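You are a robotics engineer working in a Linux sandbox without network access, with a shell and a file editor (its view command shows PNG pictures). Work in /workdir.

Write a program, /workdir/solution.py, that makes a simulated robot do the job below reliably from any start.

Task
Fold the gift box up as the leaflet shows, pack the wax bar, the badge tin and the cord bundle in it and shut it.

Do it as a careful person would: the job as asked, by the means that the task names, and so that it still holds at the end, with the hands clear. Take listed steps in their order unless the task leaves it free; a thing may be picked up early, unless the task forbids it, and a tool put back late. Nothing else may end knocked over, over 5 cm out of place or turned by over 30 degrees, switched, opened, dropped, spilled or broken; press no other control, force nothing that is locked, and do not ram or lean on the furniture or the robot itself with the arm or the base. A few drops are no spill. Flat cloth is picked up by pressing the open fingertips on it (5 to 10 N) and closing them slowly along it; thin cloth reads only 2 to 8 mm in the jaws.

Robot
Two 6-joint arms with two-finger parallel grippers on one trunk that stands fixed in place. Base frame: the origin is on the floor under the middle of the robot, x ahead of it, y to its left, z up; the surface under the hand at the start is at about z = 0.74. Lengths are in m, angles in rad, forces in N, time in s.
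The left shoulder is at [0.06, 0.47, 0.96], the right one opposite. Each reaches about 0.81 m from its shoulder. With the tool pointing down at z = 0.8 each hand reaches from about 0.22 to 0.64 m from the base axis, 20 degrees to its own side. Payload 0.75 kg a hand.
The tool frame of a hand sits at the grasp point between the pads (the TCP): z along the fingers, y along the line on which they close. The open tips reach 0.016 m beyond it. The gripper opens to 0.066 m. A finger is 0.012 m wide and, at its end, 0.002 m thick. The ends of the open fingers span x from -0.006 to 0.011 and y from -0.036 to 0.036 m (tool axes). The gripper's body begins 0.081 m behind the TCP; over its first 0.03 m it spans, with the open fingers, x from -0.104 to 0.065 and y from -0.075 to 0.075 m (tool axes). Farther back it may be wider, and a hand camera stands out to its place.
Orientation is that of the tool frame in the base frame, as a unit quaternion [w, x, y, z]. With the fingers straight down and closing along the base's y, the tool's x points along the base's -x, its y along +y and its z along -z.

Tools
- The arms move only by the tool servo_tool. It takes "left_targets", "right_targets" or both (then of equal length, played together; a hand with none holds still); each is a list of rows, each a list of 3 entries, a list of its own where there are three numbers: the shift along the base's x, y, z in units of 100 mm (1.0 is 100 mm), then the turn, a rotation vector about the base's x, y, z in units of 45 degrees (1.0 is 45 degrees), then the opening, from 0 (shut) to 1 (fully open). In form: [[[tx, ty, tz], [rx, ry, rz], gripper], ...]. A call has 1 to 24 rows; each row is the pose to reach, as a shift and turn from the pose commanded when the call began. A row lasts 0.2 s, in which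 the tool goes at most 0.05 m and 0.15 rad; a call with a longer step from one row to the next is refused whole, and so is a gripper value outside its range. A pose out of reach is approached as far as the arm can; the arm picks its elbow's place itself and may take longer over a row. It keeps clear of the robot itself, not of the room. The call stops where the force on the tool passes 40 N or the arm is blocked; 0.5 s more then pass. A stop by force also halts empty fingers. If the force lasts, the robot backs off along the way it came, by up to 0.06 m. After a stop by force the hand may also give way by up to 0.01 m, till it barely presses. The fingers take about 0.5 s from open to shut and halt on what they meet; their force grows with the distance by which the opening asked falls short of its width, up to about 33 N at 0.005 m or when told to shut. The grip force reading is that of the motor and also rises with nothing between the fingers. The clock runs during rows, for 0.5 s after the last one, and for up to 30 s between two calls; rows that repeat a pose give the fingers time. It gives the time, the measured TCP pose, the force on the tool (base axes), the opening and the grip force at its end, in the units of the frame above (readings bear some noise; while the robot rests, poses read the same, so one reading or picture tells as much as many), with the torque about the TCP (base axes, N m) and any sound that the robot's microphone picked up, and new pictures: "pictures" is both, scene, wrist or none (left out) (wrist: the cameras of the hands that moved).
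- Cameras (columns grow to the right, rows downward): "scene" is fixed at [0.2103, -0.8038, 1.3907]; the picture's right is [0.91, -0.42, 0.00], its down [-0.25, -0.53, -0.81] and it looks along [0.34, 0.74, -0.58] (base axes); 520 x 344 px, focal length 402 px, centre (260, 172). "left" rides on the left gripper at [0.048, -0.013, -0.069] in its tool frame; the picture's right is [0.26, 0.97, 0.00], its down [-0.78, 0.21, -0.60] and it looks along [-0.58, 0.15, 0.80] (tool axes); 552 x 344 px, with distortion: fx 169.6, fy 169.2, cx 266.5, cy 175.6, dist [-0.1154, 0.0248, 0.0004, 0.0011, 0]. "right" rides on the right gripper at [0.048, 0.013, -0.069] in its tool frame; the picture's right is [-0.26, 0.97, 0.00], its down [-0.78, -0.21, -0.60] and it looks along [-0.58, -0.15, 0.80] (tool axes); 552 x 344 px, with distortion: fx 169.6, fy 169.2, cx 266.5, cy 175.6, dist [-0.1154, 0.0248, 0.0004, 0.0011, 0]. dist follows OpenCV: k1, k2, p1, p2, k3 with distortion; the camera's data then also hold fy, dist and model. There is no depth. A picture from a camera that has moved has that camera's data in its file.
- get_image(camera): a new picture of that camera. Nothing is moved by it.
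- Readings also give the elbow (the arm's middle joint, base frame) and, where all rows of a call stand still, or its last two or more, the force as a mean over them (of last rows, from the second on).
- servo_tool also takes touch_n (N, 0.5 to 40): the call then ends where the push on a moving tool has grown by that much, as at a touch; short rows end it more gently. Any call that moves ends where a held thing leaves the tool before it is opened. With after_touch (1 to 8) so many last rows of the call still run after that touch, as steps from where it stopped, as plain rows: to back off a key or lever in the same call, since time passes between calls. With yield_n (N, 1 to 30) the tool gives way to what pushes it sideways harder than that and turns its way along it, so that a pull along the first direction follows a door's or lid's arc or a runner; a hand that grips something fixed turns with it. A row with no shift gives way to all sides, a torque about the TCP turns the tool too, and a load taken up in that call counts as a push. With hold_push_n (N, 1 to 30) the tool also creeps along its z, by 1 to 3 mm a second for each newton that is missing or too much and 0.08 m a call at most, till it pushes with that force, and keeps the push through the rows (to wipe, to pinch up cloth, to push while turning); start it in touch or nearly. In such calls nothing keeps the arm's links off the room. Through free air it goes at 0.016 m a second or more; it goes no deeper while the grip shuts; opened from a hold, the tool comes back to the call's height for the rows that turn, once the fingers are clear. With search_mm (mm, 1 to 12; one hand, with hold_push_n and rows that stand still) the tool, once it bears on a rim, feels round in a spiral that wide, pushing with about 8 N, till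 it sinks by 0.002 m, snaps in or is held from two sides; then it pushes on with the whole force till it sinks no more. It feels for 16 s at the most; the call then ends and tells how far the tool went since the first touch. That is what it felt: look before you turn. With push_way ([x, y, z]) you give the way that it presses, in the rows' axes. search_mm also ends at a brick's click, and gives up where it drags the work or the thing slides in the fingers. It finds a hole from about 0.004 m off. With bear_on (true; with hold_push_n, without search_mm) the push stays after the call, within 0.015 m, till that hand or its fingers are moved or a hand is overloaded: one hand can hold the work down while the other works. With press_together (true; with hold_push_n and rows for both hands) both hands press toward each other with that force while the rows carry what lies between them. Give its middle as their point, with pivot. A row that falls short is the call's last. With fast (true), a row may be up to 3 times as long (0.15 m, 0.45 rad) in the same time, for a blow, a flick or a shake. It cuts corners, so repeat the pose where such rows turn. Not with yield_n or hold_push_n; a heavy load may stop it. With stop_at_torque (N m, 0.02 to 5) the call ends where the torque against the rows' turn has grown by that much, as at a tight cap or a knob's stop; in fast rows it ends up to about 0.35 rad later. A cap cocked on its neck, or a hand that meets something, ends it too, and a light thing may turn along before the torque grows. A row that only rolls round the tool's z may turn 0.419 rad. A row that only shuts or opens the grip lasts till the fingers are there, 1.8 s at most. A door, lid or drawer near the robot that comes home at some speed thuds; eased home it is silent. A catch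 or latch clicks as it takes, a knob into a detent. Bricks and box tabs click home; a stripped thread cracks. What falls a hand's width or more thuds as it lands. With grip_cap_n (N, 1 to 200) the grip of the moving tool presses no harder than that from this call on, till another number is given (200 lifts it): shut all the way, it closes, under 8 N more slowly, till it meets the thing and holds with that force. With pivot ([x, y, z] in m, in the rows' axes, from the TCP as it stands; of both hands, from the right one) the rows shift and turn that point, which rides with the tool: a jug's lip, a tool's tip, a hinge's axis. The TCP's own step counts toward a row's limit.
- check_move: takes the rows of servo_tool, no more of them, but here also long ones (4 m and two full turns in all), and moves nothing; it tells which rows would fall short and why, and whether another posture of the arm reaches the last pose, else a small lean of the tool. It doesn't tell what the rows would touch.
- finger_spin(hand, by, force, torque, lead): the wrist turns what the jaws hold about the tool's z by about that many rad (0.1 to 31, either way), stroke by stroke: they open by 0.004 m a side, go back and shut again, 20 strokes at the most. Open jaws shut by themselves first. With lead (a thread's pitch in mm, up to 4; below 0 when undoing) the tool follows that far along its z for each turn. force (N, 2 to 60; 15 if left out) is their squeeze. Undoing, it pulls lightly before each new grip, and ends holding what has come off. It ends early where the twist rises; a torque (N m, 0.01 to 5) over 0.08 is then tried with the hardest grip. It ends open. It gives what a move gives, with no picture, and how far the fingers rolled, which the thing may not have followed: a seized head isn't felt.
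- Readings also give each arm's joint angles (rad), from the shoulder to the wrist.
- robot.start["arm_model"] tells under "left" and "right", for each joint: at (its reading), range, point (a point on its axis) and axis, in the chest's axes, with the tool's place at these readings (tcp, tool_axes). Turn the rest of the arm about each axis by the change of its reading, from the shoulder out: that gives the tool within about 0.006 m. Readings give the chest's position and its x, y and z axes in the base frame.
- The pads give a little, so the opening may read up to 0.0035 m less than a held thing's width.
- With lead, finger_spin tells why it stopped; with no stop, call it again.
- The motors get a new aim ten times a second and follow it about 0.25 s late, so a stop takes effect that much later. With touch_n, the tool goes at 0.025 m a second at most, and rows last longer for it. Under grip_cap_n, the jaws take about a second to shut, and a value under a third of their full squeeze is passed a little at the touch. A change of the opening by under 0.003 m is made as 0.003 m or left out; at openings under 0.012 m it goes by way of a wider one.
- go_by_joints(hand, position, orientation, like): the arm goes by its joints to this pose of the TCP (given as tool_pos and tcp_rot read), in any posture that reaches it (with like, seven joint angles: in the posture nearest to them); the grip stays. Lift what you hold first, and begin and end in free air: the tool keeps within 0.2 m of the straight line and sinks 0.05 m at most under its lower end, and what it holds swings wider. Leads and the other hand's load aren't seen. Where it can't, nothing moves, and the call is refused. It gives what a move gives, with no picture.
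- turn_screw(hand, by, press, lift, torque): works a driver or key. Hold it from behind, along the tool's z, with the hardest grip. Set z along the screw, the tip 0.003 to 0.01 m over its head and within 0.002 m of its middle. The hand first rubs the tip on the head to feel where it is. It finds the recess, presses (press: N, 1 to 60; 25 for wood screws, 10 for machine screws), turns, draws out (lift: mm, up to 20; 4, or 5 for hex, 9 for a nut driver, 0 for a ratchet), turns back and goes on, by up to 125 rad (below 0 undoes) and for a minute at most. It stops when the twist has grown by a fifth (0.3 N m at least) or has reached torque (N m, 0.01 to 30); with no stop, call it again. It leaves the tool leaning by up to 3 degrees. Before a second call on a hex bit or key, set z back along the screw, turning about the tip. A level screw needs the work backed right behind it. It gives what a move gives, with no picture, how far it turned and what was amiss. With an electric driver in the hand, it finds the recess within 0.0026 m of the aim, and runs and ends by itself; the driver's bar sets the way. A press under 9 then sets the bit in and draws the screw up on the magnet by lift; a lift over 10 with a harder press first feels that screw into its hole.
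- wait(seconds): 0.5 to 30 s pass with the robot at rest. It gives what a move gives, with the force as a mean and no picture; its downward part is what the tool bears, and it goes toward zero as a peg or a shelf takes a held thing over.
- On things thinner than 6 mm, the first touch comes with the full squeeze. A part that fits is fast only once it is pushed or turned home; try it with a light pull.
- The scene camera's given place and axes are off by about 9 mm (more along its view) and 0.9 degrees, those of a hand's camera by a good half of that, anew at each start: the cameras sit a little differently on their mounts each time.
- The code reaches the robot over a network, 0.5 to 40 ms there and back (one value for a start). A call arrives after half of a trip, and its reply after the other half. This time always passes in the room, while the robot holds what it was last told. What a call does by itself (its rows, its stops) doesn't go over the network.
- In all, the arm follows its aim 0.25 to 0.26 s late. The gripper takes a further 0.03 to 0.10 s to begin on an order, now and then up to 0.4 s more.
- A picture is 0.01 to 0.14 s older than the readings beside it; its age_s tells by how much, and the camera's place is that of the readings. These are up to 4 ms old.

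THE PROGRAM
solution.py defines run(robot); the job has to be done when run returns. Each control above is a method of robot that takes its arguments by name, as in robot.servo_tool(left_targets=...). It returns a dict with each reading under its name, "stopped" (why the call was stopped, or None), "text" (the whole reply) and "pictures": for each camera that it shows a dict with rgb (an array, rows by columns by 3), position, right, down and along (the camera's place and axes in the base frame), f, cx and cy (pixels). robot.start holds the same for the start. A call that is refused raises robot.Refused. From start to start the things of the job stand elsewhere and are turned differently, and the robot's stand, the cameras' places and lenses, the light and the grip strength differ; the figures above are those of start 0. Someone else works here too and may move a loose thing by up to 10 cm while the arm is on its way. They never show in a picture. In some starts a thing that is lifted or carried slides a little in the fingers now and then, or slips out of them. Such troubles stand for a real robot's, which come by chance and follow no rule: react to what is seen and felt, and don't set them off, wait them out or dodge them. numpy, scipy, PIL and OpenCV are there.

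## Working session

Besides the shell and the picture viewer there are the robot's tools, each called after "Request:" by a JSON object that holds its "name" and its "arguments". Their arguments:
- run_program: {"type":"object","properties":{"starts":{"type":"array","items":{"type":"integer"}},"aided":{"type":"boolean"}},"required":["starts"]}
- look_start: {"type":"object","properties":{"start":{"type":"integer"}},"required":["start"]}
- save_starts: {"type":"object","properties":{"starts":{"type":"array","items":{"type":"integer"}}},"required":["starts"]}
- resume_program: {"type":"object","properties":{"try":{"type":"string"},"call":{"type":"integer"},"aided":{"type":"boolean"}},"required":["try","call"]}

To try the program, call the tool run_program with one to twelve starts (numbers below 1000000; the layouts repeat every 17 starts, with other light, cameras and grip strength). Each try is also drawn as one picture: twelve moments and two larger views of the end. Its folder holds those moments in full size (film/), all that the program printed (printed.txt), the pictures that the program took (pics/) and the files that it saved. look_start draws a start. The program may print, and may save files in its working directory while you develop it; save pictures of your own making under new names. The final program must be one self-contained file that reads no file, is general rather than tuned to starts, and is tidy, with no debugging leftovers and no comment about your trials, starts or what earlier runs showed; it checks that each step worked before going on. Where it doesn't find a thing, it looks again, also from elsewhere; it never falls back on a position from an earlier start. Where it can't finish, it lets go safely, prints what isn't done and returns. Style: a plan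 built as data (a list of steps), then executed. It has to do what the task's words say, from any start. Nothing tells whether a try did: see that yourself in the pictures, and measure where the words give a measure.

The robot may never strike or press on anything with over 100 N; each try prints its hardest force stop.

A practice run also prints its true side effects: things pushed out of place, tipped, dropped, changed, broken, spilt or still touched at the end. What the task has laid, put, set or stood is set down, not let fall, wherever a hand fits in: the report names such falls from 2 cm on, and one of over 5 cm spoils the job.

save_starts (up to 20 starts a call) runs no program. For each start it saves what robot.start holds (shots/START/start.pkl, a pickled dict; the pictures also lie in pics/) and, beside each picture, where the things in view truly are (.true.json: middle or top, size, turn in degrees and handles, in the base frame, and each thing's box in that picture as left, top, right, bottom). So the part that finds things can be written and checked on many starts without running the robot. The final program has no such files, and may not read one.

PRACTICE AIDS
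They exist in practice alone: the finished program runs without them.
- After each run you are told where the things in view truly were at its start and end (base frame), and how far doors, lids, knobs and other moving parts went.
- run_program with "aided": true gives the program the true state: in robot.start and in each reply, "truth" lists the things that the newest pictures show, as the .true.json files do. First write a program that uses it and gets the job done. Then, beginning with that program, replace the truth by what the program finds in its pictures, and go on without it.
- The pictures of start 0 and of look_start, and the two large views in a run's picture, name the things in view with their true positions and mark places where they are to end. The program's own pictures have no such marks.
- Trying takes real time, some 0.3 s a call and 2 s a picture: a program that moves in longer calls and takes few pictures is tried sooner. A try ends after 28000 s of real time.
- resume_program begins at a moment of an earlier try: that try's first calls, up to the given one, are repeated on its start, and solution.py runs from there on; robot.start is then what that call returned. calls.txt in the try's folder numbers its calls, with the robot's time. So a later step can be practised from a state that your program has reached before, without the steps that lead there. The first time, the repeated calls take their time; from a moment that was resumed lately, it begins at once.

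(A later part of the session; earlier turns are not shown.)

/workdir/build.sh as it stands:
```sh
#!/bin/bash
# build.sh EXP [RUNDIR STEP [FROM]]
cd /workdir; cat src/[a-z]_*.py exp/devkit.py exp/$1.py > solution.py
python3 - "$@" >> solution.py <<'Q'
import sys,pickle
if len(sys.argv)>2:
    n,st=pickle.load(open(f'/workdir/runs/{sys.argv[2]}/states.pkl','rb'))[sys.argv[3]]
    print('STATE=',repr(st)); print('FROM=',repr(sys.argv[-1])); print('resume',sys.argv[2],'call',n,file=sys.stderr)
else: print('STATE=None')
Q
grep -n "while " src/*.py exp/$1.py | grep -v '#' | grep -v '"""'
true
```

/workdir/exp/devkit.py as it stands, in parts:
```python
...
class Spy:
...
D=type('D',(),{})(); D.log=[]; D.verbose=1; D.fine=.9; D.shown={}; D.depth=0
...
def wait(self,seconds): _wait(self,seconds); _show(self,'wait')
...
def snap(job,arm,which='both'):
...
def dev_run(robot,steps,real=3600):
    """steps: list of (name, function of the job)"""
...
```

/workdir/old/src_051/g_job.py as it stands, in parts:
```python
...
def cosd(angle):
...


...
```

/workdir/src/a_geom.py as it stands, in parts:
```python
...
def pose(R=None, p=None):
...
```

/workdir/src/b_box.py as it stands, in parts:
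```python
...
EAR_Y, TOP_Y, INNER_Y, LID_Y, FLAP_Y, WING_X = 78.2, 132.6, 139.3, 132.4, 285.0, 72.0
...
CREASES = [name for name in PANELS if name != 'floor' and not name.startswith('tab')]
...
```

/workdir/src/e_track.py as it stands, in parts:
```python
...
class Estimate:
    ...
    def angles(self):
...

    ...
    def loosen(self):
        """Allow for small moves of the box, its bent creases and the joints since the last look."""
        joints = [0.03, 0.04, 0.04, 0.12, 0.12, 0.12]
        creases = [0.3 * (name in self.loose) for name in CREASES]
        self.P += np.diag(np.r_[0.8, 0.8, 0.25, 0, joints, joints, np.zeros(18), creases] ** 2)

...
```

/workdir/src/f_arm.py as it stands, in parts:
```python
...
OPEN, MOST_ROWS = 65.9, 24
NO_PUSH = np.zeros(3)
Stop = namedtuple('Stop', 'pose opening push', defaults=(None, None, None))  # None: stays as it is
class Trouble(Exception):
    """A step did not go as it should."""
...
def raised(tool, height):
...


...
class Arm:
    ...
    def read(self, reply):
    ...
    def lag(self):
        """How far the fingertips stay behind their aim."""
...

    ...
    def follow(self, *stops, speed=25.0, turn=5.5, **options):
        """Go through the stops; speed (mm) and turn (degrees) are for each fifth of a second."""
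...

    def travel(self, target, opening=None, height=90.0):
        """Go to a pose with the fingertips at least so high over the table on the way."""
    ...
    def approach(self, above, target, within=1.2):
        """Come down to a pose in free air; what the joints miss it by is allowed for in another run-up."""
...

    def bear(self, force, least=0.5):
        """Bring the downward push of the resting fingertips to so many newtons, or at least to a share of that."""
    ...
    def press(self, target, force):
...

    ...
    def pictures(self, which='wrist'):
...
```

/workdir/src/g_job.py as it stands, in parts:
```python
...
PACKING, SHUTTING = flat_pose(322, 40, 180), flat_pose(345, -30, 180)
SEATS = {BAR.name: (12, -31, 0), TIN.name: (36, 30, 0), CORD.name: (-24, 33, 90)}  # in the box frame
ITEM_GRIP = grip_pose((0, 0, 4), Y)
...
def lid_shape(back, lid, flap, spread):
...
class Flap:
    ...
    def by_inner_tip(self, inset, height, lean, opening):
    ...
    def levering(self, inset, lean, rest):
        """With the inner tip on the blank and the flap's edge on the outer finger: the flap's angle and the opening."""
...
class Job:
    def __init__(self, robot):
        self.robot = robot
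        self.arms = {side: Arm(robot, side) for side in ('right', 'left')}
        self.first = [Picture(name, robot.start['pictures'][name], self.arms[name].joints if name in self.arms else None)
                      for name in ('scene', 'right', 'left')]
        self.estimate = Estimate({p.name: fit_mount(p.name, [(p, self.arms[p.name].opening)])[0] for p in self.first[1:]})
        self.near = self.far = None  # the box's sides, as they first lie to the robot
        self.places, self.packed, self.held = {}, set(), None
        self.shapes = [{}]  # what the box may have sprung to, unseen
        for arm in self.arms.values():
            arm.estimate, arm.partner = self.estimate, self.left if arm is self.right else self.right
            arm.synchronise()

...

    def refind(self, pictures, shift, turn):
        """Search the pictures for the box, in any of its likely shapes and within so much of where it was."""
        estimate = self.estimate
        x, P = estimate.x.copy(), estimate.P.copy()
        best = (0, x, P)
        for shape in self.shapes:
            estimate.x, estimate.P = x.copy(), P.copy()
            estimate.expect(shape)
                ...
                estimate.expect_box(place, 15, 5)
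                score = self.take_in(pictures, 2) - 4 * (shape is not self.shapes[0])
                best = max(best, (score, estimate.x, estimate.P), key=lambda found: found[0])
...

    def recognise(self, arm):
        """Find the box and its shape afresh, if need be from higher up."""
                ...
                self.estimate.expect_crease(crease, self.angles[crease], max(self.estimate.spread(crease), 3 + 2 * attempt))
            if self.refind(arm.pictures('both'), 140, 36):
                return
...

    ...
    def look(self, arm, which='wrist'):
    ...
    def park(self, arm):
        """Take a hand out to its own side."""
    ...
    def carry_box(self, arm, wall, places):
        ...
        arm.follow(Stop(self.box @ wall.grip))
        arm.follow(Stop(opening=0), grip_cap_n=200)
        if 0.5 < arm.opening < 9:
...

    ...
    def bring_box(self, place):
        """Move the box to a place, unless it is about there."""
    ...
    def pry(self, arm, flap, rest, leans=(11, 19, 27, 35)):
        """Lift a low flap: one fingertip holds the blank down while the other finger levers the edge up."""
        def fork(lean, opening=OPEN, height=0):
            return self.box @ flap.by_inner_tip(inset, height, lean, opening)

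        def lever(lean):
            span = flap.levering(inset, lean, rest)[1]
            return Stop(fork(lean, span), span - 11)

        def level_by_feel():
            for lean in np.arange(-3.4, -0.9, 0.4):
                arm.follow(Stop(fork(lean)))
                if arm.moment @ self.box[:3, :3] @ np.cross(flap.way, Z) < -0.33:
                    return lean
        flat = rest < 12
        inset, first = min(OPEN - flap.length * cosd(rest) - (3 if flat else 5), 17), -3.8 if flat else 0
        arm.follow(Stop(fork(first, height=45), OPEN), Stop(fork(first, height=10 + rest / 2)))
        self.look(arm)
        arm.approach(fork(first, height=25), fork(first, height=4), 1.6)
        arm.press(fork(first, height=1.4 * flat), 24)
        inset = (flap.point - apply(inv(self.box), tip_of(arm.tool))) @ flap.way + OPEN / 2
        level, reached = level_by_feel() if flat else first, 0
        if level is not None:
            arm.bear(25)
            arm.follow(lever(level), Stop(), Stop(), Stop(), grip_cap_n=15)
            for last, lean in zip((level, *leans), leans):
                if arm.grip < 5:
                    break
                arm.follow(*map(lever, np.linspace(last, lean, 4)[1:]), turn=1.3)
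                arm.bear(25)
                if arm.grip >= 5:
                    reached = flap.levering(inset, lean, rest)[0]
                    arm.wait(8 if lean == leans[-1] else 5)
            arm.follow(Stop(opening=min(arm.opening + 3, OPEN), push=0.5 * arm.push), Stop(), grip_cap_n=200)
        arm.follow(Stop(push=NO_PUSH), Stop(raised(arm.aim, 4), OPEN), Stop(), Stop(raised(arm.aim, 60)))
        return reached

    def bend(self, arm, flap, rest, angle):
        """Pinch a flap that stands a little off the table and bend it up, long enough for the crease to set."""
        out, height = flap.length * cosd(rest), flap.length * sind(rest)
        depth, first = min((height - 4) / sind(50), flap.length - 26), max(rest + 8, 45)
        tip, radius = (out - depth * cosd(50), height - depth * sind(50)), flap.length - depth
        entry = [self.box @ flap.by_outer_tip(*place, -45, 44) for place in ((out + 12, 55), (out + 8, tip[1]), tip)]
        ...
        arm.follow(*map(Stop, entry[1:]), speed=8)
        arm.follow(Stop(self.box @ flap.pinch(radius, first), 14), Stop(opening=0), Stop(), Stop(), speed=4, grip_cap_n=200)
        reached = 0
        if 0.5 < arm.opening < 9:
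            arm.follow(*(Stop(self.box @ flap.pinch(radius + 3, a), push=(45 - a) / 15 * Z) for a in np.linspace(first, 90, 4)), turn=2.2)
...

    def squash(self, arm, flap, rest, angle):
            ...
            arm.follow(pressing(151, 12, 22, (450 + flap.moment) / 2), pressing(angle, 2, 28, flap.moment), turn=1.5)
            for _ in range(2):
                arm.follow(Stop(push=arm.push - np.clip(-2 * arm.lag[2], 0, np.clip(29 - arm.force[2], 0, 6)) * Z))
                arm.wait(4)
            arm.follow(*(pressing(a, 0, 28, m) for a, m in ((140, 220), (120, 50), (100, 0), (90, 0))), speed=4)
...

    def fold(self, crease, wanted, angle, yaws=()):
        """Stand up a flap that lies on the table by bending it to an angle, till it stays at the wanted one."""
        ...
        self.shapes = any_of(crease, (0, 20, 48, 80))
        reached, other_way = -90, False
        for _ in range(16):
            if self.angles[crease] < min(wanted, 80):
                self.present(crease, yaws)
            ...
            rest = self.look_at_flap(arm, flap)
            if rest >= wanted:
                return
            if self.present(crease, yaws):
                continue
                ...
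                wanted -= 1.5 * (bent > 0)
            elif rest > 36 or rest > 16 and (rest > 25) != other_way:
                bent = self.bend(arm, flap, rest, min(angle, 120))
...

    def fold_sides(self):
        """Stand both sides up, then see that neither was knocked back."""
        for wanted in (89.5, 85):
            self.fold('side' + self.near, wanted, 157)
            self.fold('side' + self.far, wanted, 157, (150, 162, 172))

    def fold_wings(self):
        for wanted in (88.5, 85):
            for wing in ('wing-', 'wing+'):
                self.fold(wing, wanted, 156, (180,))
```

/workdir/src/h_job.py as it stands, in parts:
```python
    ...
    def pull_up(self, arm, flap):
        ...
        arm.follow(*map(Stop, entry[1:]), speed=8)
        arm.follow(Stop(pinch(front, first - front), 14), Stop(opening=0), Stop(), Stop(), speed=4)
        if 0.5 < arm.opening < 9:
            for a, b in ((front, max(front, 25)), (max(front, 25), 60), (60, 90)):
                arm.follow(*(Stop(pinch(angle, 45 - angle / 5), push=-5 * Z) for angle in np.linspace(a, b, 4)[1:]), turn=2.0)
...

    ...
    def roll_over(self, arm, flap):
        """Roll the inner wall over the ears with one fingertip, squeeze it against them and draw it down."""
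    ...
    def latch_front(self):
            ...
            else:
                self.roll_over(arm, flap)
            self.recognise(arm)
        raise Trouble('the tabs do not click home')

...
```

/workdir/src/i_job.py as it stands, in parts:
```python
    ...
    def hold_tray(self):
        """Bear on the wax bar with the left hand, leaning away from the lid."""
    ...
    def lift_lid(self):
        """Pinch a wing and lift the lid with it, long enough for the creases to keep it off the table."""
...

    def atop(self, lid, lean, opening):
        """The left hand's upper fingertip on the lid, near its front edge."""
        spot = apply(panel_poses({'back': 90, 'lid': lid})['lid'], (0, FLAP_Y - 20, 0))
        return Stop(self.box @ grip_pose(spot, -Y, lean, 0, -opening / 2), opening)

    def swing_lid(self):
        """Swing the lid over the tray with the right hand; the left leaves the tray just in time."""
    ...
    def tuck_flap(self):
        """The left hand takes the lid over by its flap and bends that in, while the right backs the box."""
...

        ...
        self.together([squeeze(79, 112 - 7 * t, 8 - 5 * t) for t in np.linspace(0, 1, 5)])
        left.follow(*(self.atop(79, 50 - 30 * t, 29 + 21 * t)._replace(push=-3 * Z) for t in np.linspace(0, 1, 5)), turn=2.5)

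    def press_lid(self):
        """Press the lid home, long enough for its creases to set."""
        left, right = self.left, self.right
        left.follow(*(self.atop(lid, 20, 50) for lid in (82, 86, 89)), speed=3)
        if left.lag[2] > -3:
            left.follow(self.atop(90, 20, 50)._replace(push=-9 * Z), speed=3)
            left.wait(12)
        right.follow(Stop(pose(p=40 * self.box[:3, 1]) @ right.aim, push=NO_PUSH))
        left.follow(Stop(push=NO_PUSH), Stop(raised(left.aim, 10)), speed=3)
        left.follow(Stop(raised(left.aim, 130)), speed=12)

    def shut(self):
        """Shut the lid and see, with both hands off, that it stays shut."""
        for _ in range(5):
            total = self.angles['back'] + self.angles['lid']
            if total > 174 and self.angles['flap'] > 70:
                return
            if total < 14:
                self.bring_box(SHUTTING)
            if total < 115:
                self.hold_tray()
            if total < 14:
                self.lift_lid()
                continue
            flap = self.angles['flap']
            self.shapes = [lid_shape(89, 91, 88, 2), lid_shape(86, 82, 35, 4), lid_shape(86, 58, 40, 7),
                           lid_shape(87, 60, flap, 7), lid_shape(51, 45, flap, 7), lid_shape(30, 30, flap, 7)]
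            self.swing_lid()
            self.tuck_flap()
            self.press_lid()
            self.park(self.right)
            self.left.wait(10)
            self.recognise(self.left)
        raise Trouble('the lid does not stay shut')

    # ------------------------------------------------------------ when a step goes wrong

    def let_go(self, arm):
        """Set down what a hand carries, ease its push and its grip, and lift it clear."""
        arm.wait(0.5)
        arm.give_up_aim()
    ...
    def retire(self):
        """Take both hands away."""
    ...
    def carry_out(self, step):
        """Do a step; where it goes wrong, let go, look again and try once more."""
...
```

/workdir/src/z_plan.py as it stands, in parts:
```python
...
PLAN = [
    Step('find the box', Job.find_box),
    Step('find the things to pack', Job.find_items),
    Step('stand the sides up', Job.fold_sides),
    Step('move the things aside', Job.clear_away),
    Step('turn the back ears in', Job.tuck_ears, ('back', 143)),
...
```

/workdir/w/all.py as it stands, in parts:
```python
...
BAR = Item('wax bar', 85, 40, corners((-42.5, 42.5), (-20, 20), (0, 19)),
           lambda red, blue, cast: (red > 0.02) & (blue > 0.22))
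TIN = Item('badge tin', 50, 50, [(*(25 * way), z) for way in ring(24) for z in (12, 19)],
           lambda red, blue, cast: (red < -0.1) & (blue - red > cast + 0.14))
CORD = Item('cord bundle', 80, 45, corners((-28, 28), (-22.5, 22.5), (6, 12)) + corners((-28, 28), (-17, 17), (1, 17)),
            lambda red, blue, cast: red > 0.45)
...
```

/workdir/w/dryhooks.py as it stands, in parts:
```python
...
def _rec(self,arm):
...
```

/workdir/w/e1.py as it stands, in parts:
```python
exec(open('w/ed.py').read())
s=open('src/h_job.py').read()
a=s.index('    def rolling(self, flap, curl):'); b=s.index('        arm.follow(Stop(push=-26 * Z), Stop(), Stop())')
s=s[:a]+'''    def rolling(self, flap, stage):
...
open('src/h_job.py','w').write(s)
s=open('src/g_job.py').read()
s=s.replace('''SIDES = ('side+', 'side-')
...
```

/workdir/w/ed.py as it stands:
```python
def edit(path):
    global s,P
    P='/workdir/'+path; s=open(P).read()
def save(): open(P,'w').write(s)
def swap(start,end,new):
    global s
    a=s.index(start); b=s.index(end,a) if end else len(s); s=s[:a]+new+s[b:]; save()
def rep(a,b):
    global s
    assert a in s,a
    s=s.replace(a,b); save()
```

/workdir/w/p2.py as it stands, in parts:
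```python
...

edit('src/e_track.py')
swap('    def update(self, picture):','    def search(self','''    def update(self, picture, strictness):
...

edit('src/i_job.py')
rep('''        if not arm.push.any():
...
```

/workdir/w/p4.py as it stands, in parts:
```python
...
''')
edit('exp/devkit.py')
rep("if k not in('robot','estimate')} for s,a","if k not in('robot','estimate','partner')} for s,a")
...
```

```bash
cd /workdir && for s in 11 0; do sed -n '/== shut/,$p' runs/053_start$s/log.txt | sed 's/\.follow//' | grep -E 'tuck_flap|both|press_lid|refind|wait' | cut -c1-150 | sed -n '3,24p'; echo; done
```

```text
#865 1864s wait r [-2 60 141] L40 e[-2.2 1.2 2.1] F[2 3 1] w65.9/0 | 345,-24,-178 back=77.9 lid=33.3
#869 1872s tuck_flap.travel l [11 -124 89] L25 e[-0.4 -2.4 -1.4] F[-0 1 -2] w43.7/0 | 344,-17,-179 
#871 1878s tuck_flap.travel l [-1 -111 128] L50 e[-0.7 -0.1 0.2] F[-5 4 -2] w43.7/0 | 345,-17,-179 
#873 1882s tuck_flap l [0 -57 127] L50 e[0.1 -1.9 -2.6] F[0 -1 3] w43.7/0 | 345,-16,-179 lid=58.9 flap=77.8
#874 1885s tuck_flap r [-0 113 95] L45 e[-0.3 1.4 -4.1] F[-5 -3 -3] w65.9/0 | 345,-16,-179 be+=89.8 flap=78.5
#876 1888s tuck_flap r [-0 87 40] L45 e[-0.0 -0.1 1.2] F[4 3 2] w65.9/0 | 345,-16,-179 
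#877 1894s both l [2 -51 107] L49 e[1.9 -3.4 -5.0] F[3 -6 3] w29.2/1 | 344,-15,-180 lid=61.7 flap=109.9
#877 1894s both r [-3 84 41] L45 e[-3.3 -2.2 2.1] F[-0 4 -0] w65.9/0 | 344,-15,-180 
#878 1897s both l [1 -55 69] L50 e[0.9 1.1 -0.1] F[1 -2 4] w29.4/2 | 344,-15,-180 lid=77.5 flap=117.4
#878 1897s both r [-3 84 41] L45 e[-3.4 -2.3 2.2] F[-1 5 0] w65.9/0 | 344,-15,-180 
#879 1899s both l [1 -57 68] L50 e[0.8 1.9 -0.9] F[-3 3 1] w29.7/2 | 344,-14,-180 lid=78.1 flap=114.5
#879 1899s both r [-3 84 41] L45 e[-2.5 -2.4 2.1] F[2 1 1] w65.9/0 | 344,-14,-180 
#880 1903s tuck_flap l [3 -74 67] L20 e[2.6 -2.2 -4.0] F[4 -5 3] w49.4/1 | 344,1,-178 back=86.8 w+=93.3 lid=83.4 flap=92.2
#881 1905s press_lid l [0 -70 63] L21 e[0.3 4.9 15.6] F[5 -6 23] w48.9/0 | 346,-2,-178 front=90.6 lid=85.1
#882 1906s press_lid r [-1 128 36] L45 e[-0.6 1.6 -3.4] F[-5 -3 -5] w65.9/0 | 346,-2,-178 
#883 1908s press_lid l [-0 -71 63] L21 e[-0.4 3.7 5.6] F[-2 3 -2] w49.1/0 | 347,-3,-178 front=89.5 flap=91.8
#884 1911s press_lid l [1 -78 185] L20 e[1.2 -3.6 -2.8] F[0 -0 -3] w49.1/0 | 347,-3,-178 
#887 1928s wait l [-1 -77 191] L20 e[-1.2 -2.0 3.1] F[-1 1 -2] w49.1/0 | 347,-3,-178 
#888 refind ok moved[ 3.  13.1  1.4] err[-2.5 -2.2  0.1] back=87(87) lid=84(85) flap=79(92)
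#894 1964s wait r [-1 59 139] L40 e[-1.0 0.6 -0.2] F[2 3 0] w65.9/0 | 347,-3,-178 
#898 1973s tuck_flap.travel l [1 -108 127] L50 e[1.0 2.2 -1.0] F[-1 0 3] w42.1/0 | 347,-3,-178 
#900 refind ok moved[-1.4  1.9 -0.1] err[-3.9 -0.3 -0. ] back=91(87) lid=82(85) flap=60(92) be+=89(90)

#730 1613s wait r [-2 61 139] L40 e[-2.1 2.1 -0.2] F[2 4 0] w65.9/0 | 340,-29,-180 back=75.0 lid=37.8
#734 1620s tuck_flap.travel l [11 -121 89] L25 e[0.0 0.7 -1.1] F[0 -0 -4] w44.3/0 | 340,-28,-180 
#736 1626s tuck_flap.travel l [-1 -110 130] L50 e[-0.6 0.9 2.3] F[-3 3 -2] w41.0/0 | 340,-27,-180 
#738 1631s tuck_flap l [-1 -60 119] L50 e[-0.6 -1.8 -2.8] F[1 -1 2] w41.0/0 | 340,-27,-180 lid=63.4 flap=74.8
#739 1633s tuck_flap r [0 113 98] L45 e[0.1 1.0 -0.9] F[-4 -3 -3] w65.9/0 | 340,-27,-180 
#741 1637s tuck_flap r [-1 89 39] L45 e[-0.6 2.0 0.1] F[3 3 2] w65.9/0 | 340,-27,-180 lid=63.9 flap=75.2
#742 1643s both l [-2 -52 102] L50 e[-1.8 -1.8 -3.0] F[3 -6 4] w29.5/1 | 339,-26,180 flap=111.1
#742 1643s both r [-1 85 40] L45 e[-1.5 -1.5 1.5] F[5 6 1] w65.9/0 | 339,-26,180 
#743 1647s both l [-0 -55 69] L50 e[-0.2 1.1 0.6] F[-1 -2 3] w29.5/2 | 339,-26,180 lid=77.3 flap=116.8
#743 1647s both r [-2 85 41] L46 e[-2.0 -1.7 1.8] F[3 5 2] w65.9/0 | 339,-26,180 
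#744 1648s both l [1 -57 67] L50 e[1.2 1.3 -1.3] F[-2 4 0] w29.5/3 | 338,-24,-180 lid=78.3 flap=114.9
#744 1648s both r [-3 84 41] L46 e[-3.0 -2.2 2.2] F[-0 1 2] w65.9/0 | 338,-24,-180 
#745 1652s tuck_flap l [-0 -74 68] L20 e[-0.0 -1.8 -2.9] F[2 -6 1] w50.8/0 | 339,-19,-180 back=86.7 lid=83.4 w+=92.8 flap=92.2
#746 1654s press_lid l [1 -76 44] L20 e[1.1 -1.8 -4.1] F[-0 -0 3] w50.4/0 | 339,-19,-180 back=87.6 lid=93.3 s+=89.4 flap=86.5
#747 1655s press_lid l [3 -78 40] L20 e[2.7 -3.2 -5.3] F[-1 1 6] w50.8/1 | 339,-19,-180 back=88.6 lid=93.8 flap=86.1
#748 1668s wait l [3 -78 40] L20 e[2.7 -3.3 -5.6] F[-1 1 8] w50.8/2 | 339,-19,-180 
#749 1669s press_lid r [1 127 38] L45 e[0.6 0.2 -1.3] F[-3 -2 -4] w65.9/0 | 339,-19,-180 
#750 1670s press_lid l [2 -76 52] L20 e[2.0 -1.5 -3.6] F[1 0 -4] w50.4/0 | 339,-19,-180 back=87.6
#751 1673s press_lid l [0 -75 183] L20 e[0.1 -0.4 -2.1] F[-0 1 -3] w50.4/0 | 339,-19,-180 
#754 1690s wait l [-1 -74 188] L20 e[-1.4 0.6 2.5] F[-1 1 -2] w50.4/0 | 339,-19,-180 
#755 refind ok moved[-0.3  7.8  0.2] err[3.3 2.4 0.6] rim=80(86) inner=99(94) back=87(88) lid=90(94) flap=88(86)
#756 1701s wait r [17 366 170] L0 e[1.3 2.4 0.1] F[-1 -1 0] w65.9/0 | 339,-19,-180 
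```

```bash
cd /workdir && python3 - <<'Q'
exec(open('w/ed.py').read())
edit('src/e_track.py')
rep("creases = [0.3 * (name in self.loose) for name in CREASES]","creases = [name in self.loose for name in CREASES]")
edit('src/g_job.py')
rep("SEATS = {BAR.name: (12, -31, 0), TIN.name: (36, 30, 0), CORD.name: (-24, 33, 90)}","SEATS = {BAR.name: (16, -28, 0), TIN.name: (35, 31, 32), CORD.name: (-27, 35, 90)}")
rep("self.places, self.packed, self.held = {}, set(), None","self.places, self.packed, self.stood, self.held = {}, set(), set(), None")
rep('''    def refind(self, pictures, shift, turn):
        """Search the pictures for the box, in any of its likely shapes and within so much of where it was."""''',
'''    def refind(self, pictures, shift, turn, trust=4):
        """Search the pictures for the box within so much of where it was; the first shape gets some trust."""''')
rep("- 4 * (shape is not self.shapes[0])","- trust * (shape is not self.shapes[0])")
rep("def recognise(self, arm):","def recognise(self, arm, trust=4):")
rep("self.refind(arm.pictures('both'), 140, 36):","self.refind(arm.pictures('both'), 140, 36, trust):")
swap("        def fork(lean, opening=OPEN, height=0):","    def bend(",'''        def fork(lean, opening=OPEN, height=0):
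            return box @ flap.by_inner_tip(inset, height, lean, opening)

        def lever(lean):
            span = flap.levering(inset, lean, rest)[1]
            return Stop(fork(lean, span), span - 11)

        def level_by_feel():
            for lean in np.arange(-3.4, -0.9, 0.4):
                arm.follow(Stop(fork(lean)))
                if arm.moment @ box[:3, :3] @ np.cross(flap.way, Z) < -0.33:
                    return lean
        box, flat = self.box, rest < 12
        inset, first = min(OPEN - flap.length * cosd(rest) - (3 if flat else 5), 17), -3.8 if flat else 0
        arm.follow(Stop(fork(first, height=45), OPEN), Stop(fork(first, height=10 + rest / 2)))
        self.look(arm)
        box = self.box
        arm.approach(fork(first, height=25), fork(first, height=4), 1.6)
        arm.press(fork(first, height=1.4 * flat), 24)
        missed = -arm.lag @ box[:3, :3]  # go on from where the tips have come to rest
        inset -= missed @ flap.way
        box = box @ pose(p=missed - (missed @ flap.way) * flap.way)
        if np.linalg.norm(missed) > 2.5:
            arm.press(fork(first, height=1.4 * flat), 24)
        level, reached = level_by_feel() if flat else first, 0
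        if level is not None:
            arm.bear(25)
            arm.follow(lever(level), Stop(), Stop(), Stop(), grip_cap_n=15)
            for last, lean in zip((level, *leans), leans):
                if arm.grip < 5:
                    break
                arm.follow(*map(lever, np.linspace(last, lean, 4)[1:]), turn=1.3)
                arm.bear(26 - lean / 9)
                if arm.grip >= 5:
                    reached = flap.levering(inset, lean, rest)[0]
                    arm.wait(8 if lean == leans[-1] else 5)
            arm.follow(Stop(push=0.7 * arm.push), Stop(opening=min(arm.opening + 3, OPEN), push=0.4 * arm.push), Stop())
        arm.follow(Stop(push=NO_PUSH), Stop(raised(arm.aim, 4), OPEN), Stop(), Stop(raised(arm.aim, 60)))
        return reached

''')
rep("arm.follow(Stop(opening=0), grip_cap_n=200)","arm.follow(Stop(opening=0), grip_cap_n=200)")
rep("""        reached, other_way = -90, False
        for _ in range(16):""","""        reached, other_way = -90, False
        wanted -= 4 * (crease in self.stood)
        for _ in range(16):""")
rep("""            if rest >= wanted:
                return
""","""            if rest >= wanted:
                return self.stood.add(crease)
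""")
rep("elif rest > 36 or rest > 16 and","elif rest > 36 or rest > 13 and")
rep("""        for wanted in (89.5, 85):
            self.fold('side' + self.near, wanted, 157)
            self.fold('side' + self.far, wanted, 157, (150, 162, 172))""","""        for _ in range(2):
            self.fold('side' + self.near, 89.5, 157)
            self.fold('side' + self.far, 89.5, 157, (150, 162, 172))""")
rep("""        for wanted in (88.5, 85):
            for wing in ('wing-', 'wing+'):
                self.fold(wing, wanted, 156, (180,))""","""        for wing in ('wing-', 'wing+') * 2:
            self.fold(wing, 88.5, 156, (180,))""")
edit('src/h_job.py')
rep("""                self.roll_over(arm, flap)
            self.recognise(arm)""","""                self.roll_over(arm, flap)
            self.recognise(arm, 40 if self.clicks >= 2 else 4)""")
rep("Stop(opening=0), Stop(), Stop(), speed=4)\n        if 0.5 < arm.opening < 9:\n            for a, b","Stop(opening=0), Stop(), Stop(), speed=4, grip_cap_n=200)\n        if 0.5 < arm.opening < 9:\n            for a, b")
edit('src/i_job.py')
rep("def atop(self, lid, lean, opening):","def atop(self, lid, lean=20, opening=60):")
rep("(0, FLAP_Y - 20, 0))","(0, FLAP_Y - 18, 0))")
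rep("""        left.follow(*(self.atop(79, 50 - 30 * t, 29 + 21 * t)._replace(push=-3 * Z) for t in np.linspace(0, 1, 5)), turn=2.5)
""","""        left.follow(*(self.atop(79, lean, 29)._replace(push=-2.5 * Z) for lean in (50, 35, 20)), turn=2.5)
        left.follow(self.atop(79), speed=4)
""")
swap("    def press_lid(self):","    # ------------------------------------------------------------ when a step",'''    def press_lid(self):
        """Press the lid home, long enough for its creases to set; False if it does not go down."""
        left, right = self.left, self.right
        left.follow(*(self.atop(lid) for lid in (82, 86, 89)), speed=3)
        home = left.lag[2] > -3
        if home:
            left.follow(self.atop(90)._replace(push=-9 * Z), speed=3)
            left.wait(12)
        if right.push.any():
            right.follow(Stop(pose(p=40 * self.box[:3, 1]) @ right.aim, push=NO_PUSH))
        left.follow(Stop(push=NO_PUSH), Stop(raised(left.aim, 10)), speed=3)
        left.follow(Stop(raised(left.aim, 130)), speed=12)
        return home

    def shut(self):
        """Shut the lid and see, with both hands off, that it stays shut."""
        home = False
        for _ in range(6):
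            back, lid, flap = (self.angles[crease] for crease in ('back', 'lid', 'flap'))
            if back + lid > (171 if home else 174) and flap > 70:
                return
            if back + lid < 14:
                self.bring_box(SHUTTING)
            if back + lid < 115:
                self.hold_tray()
            if back + lid < 14:
                self.lift_lid()
                continue
            self.shapes = [lid_shape(88, 92, 88, 2), lid_shape(87, 84, 92, 2), lid_shape(86, 82, 35, 4), lid_shape(86, 58, 40, 7),
                           lid_shape(87, 60, flap, 7), lid_shape(51, 45, flap, 7), lid_shape(30, 30, flap, 7)]
            if back > 80 and lid > 76 and flap > 60:
                self.left.travel(self.atop(70).pose, 60, 110)
                self.left.follow(self.atop(78)._replace(push=-2.5 * Z), speed=6)
            else:
                self.swing_lid()
                self.tuck_flap()
            home = self.press_lid()
            self.park(self.right)
            self.left.wait(10)
            self.recognise(self.left)
        raise Trouble('the lid does not stay shut')

''')
edit('exp/devkit.py')
Q
grep -n "grip_cap_n" src/*.py | cut -c1-170; cat w/dryhooks.py | head -50
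```

```text
src/g_job.py:268:        arm.follow(Stop(opening=0), grip_cap_n=200)
src/g_job.py:359:            arm.follow(lever(level), Stop(), Stop(), Stop(), grip_cap_n=15)
src/g_job.py:380:        arm.follow(Stop(self.box @ flap.pinch(radius, first), 14), Stop(opening=0), Stop(), Stop(), speed=4, grip_cap_n=200)
src/g_job.py:399:        arm.follow(Stop(opening=0), Stop(), Stop(), grip_cap_n=200)
src/h_job.py:29:        arm.follow(Stop(pinch(roll, rest), 20), Stop(opening=0), Stop(), Stop(), speed=8, grip_cap_n=200)
src/h_job.py:97:        arm.follow(Stop(pinch(front, first - front), 14), Stop(opening=0), Stop(), Stop(), speed=4, grip_cap_n=200)
src/h_job.py:131:        arm.follow(Stop(near), self.rolling(flap, 0), speed=6, grip_cap_n=200)
src/h_job.py:145:                arm.follow(Stop(), Stop(), Stop(), grip_cap_n=squeeze)
src/h_job.py:147:        arm.follow(Stop(push=NO_PUSH), Stop(opening=16), Stop(), Stop(opening=OPEN), Stop(), grip_cap_n=200)
src/h_job.py:265:                arm.follow(Stop(opening=0), Stop(), grip_cap_n=20)
src/i_job.py:69:        arm.follow(Stop(opening=0), Stop(), Stop(), grip_cap_n=200)
src/i_job.py:190:        arm.follow(Stop(opening=np.clip(arm.opening + 10, 24, OPEN)), Stop(), Stop(), grip_cap_n=200)
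Job.glance=lambda self,arm,which='wrist': bool(arm.pictures(which))
Job._spot=getattr(Job,'_spot',Job.spot)
Job.spot=lambda self,item,pictures,*a: self._spot(item,pictures) if pictures is getattr(self,'first',None) else 0
Job.holds=lambda self,item: True
def _rec(self,arm):
    arm.pictures('both'); self.estimate.expect(self.shapes[0])
Job.recognise=_rec
Job._roll=getattr(Job,'_roll',Job.roll_over)
Job.roll_over=lambda self,arm,flap: self._roll(arm,flap)
Job._rim=getattr(Job,'_rim',Job.press_rim)
Job.press_rim=lambda self,arm: (self._rim(arm),setattr(arm,'clicks',2))
```

```bash
cd /workdir && python3 - <<'Q'
exec(open('w/ed.py').read())
edit('src/g_job.py')
rep("Stop(raised(arm.aim, 4), OPEN), Stop(), Stop(raised(arm.aim, 60)))","Stop(raised(arm.aim, 4), OPEN), Stop(), Stop(raised(arm.aim, 60)), grip_cap_n=200)")
edit('w/dryhooks.py')
rep("def _rec(self,arm):","def _rec(self,arm,*a):")
edit('exp/devkit.py')
Q
cat > exp/all.py <<'Q'
def _do(j,step):
    D.fine=.4 if step.action in (Job.shut,Job.latch_front) else .9
    if not j.carry_out(step): raise Trouble('gave up: '+step.what)
NAMES='find items sides clear backears startfront frontears raise latch wings flap topack bar tin cord shut'.split()
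STEPS=[(n,lambda j,s=s:_do(j,s)) for n,s in zip(NAMES,PLAN)]+[('retire',lambda j:(j.retire(),snap(j,j.right,'scene')))]
_getattr=Spy.__getattr__
def _limited(s,k):
    if s.t>2900: raise TimeoutError('too long')
    return _getattr(s,k)
Spy.__getattr__=_limited
def run(robot): dev_run(robot,STEPS,7000)
Q
./build.sh all; timeout 560 python3 w/dry.py 0 6 > w/dry.txt; grep -E 'END|FAIL|close|Error' w/dry.txt
```

```text
END call 619 real 11s 
close: {('other', 595): 2}
END call 635 real 12s 
close: {('other', 611): 3}
```

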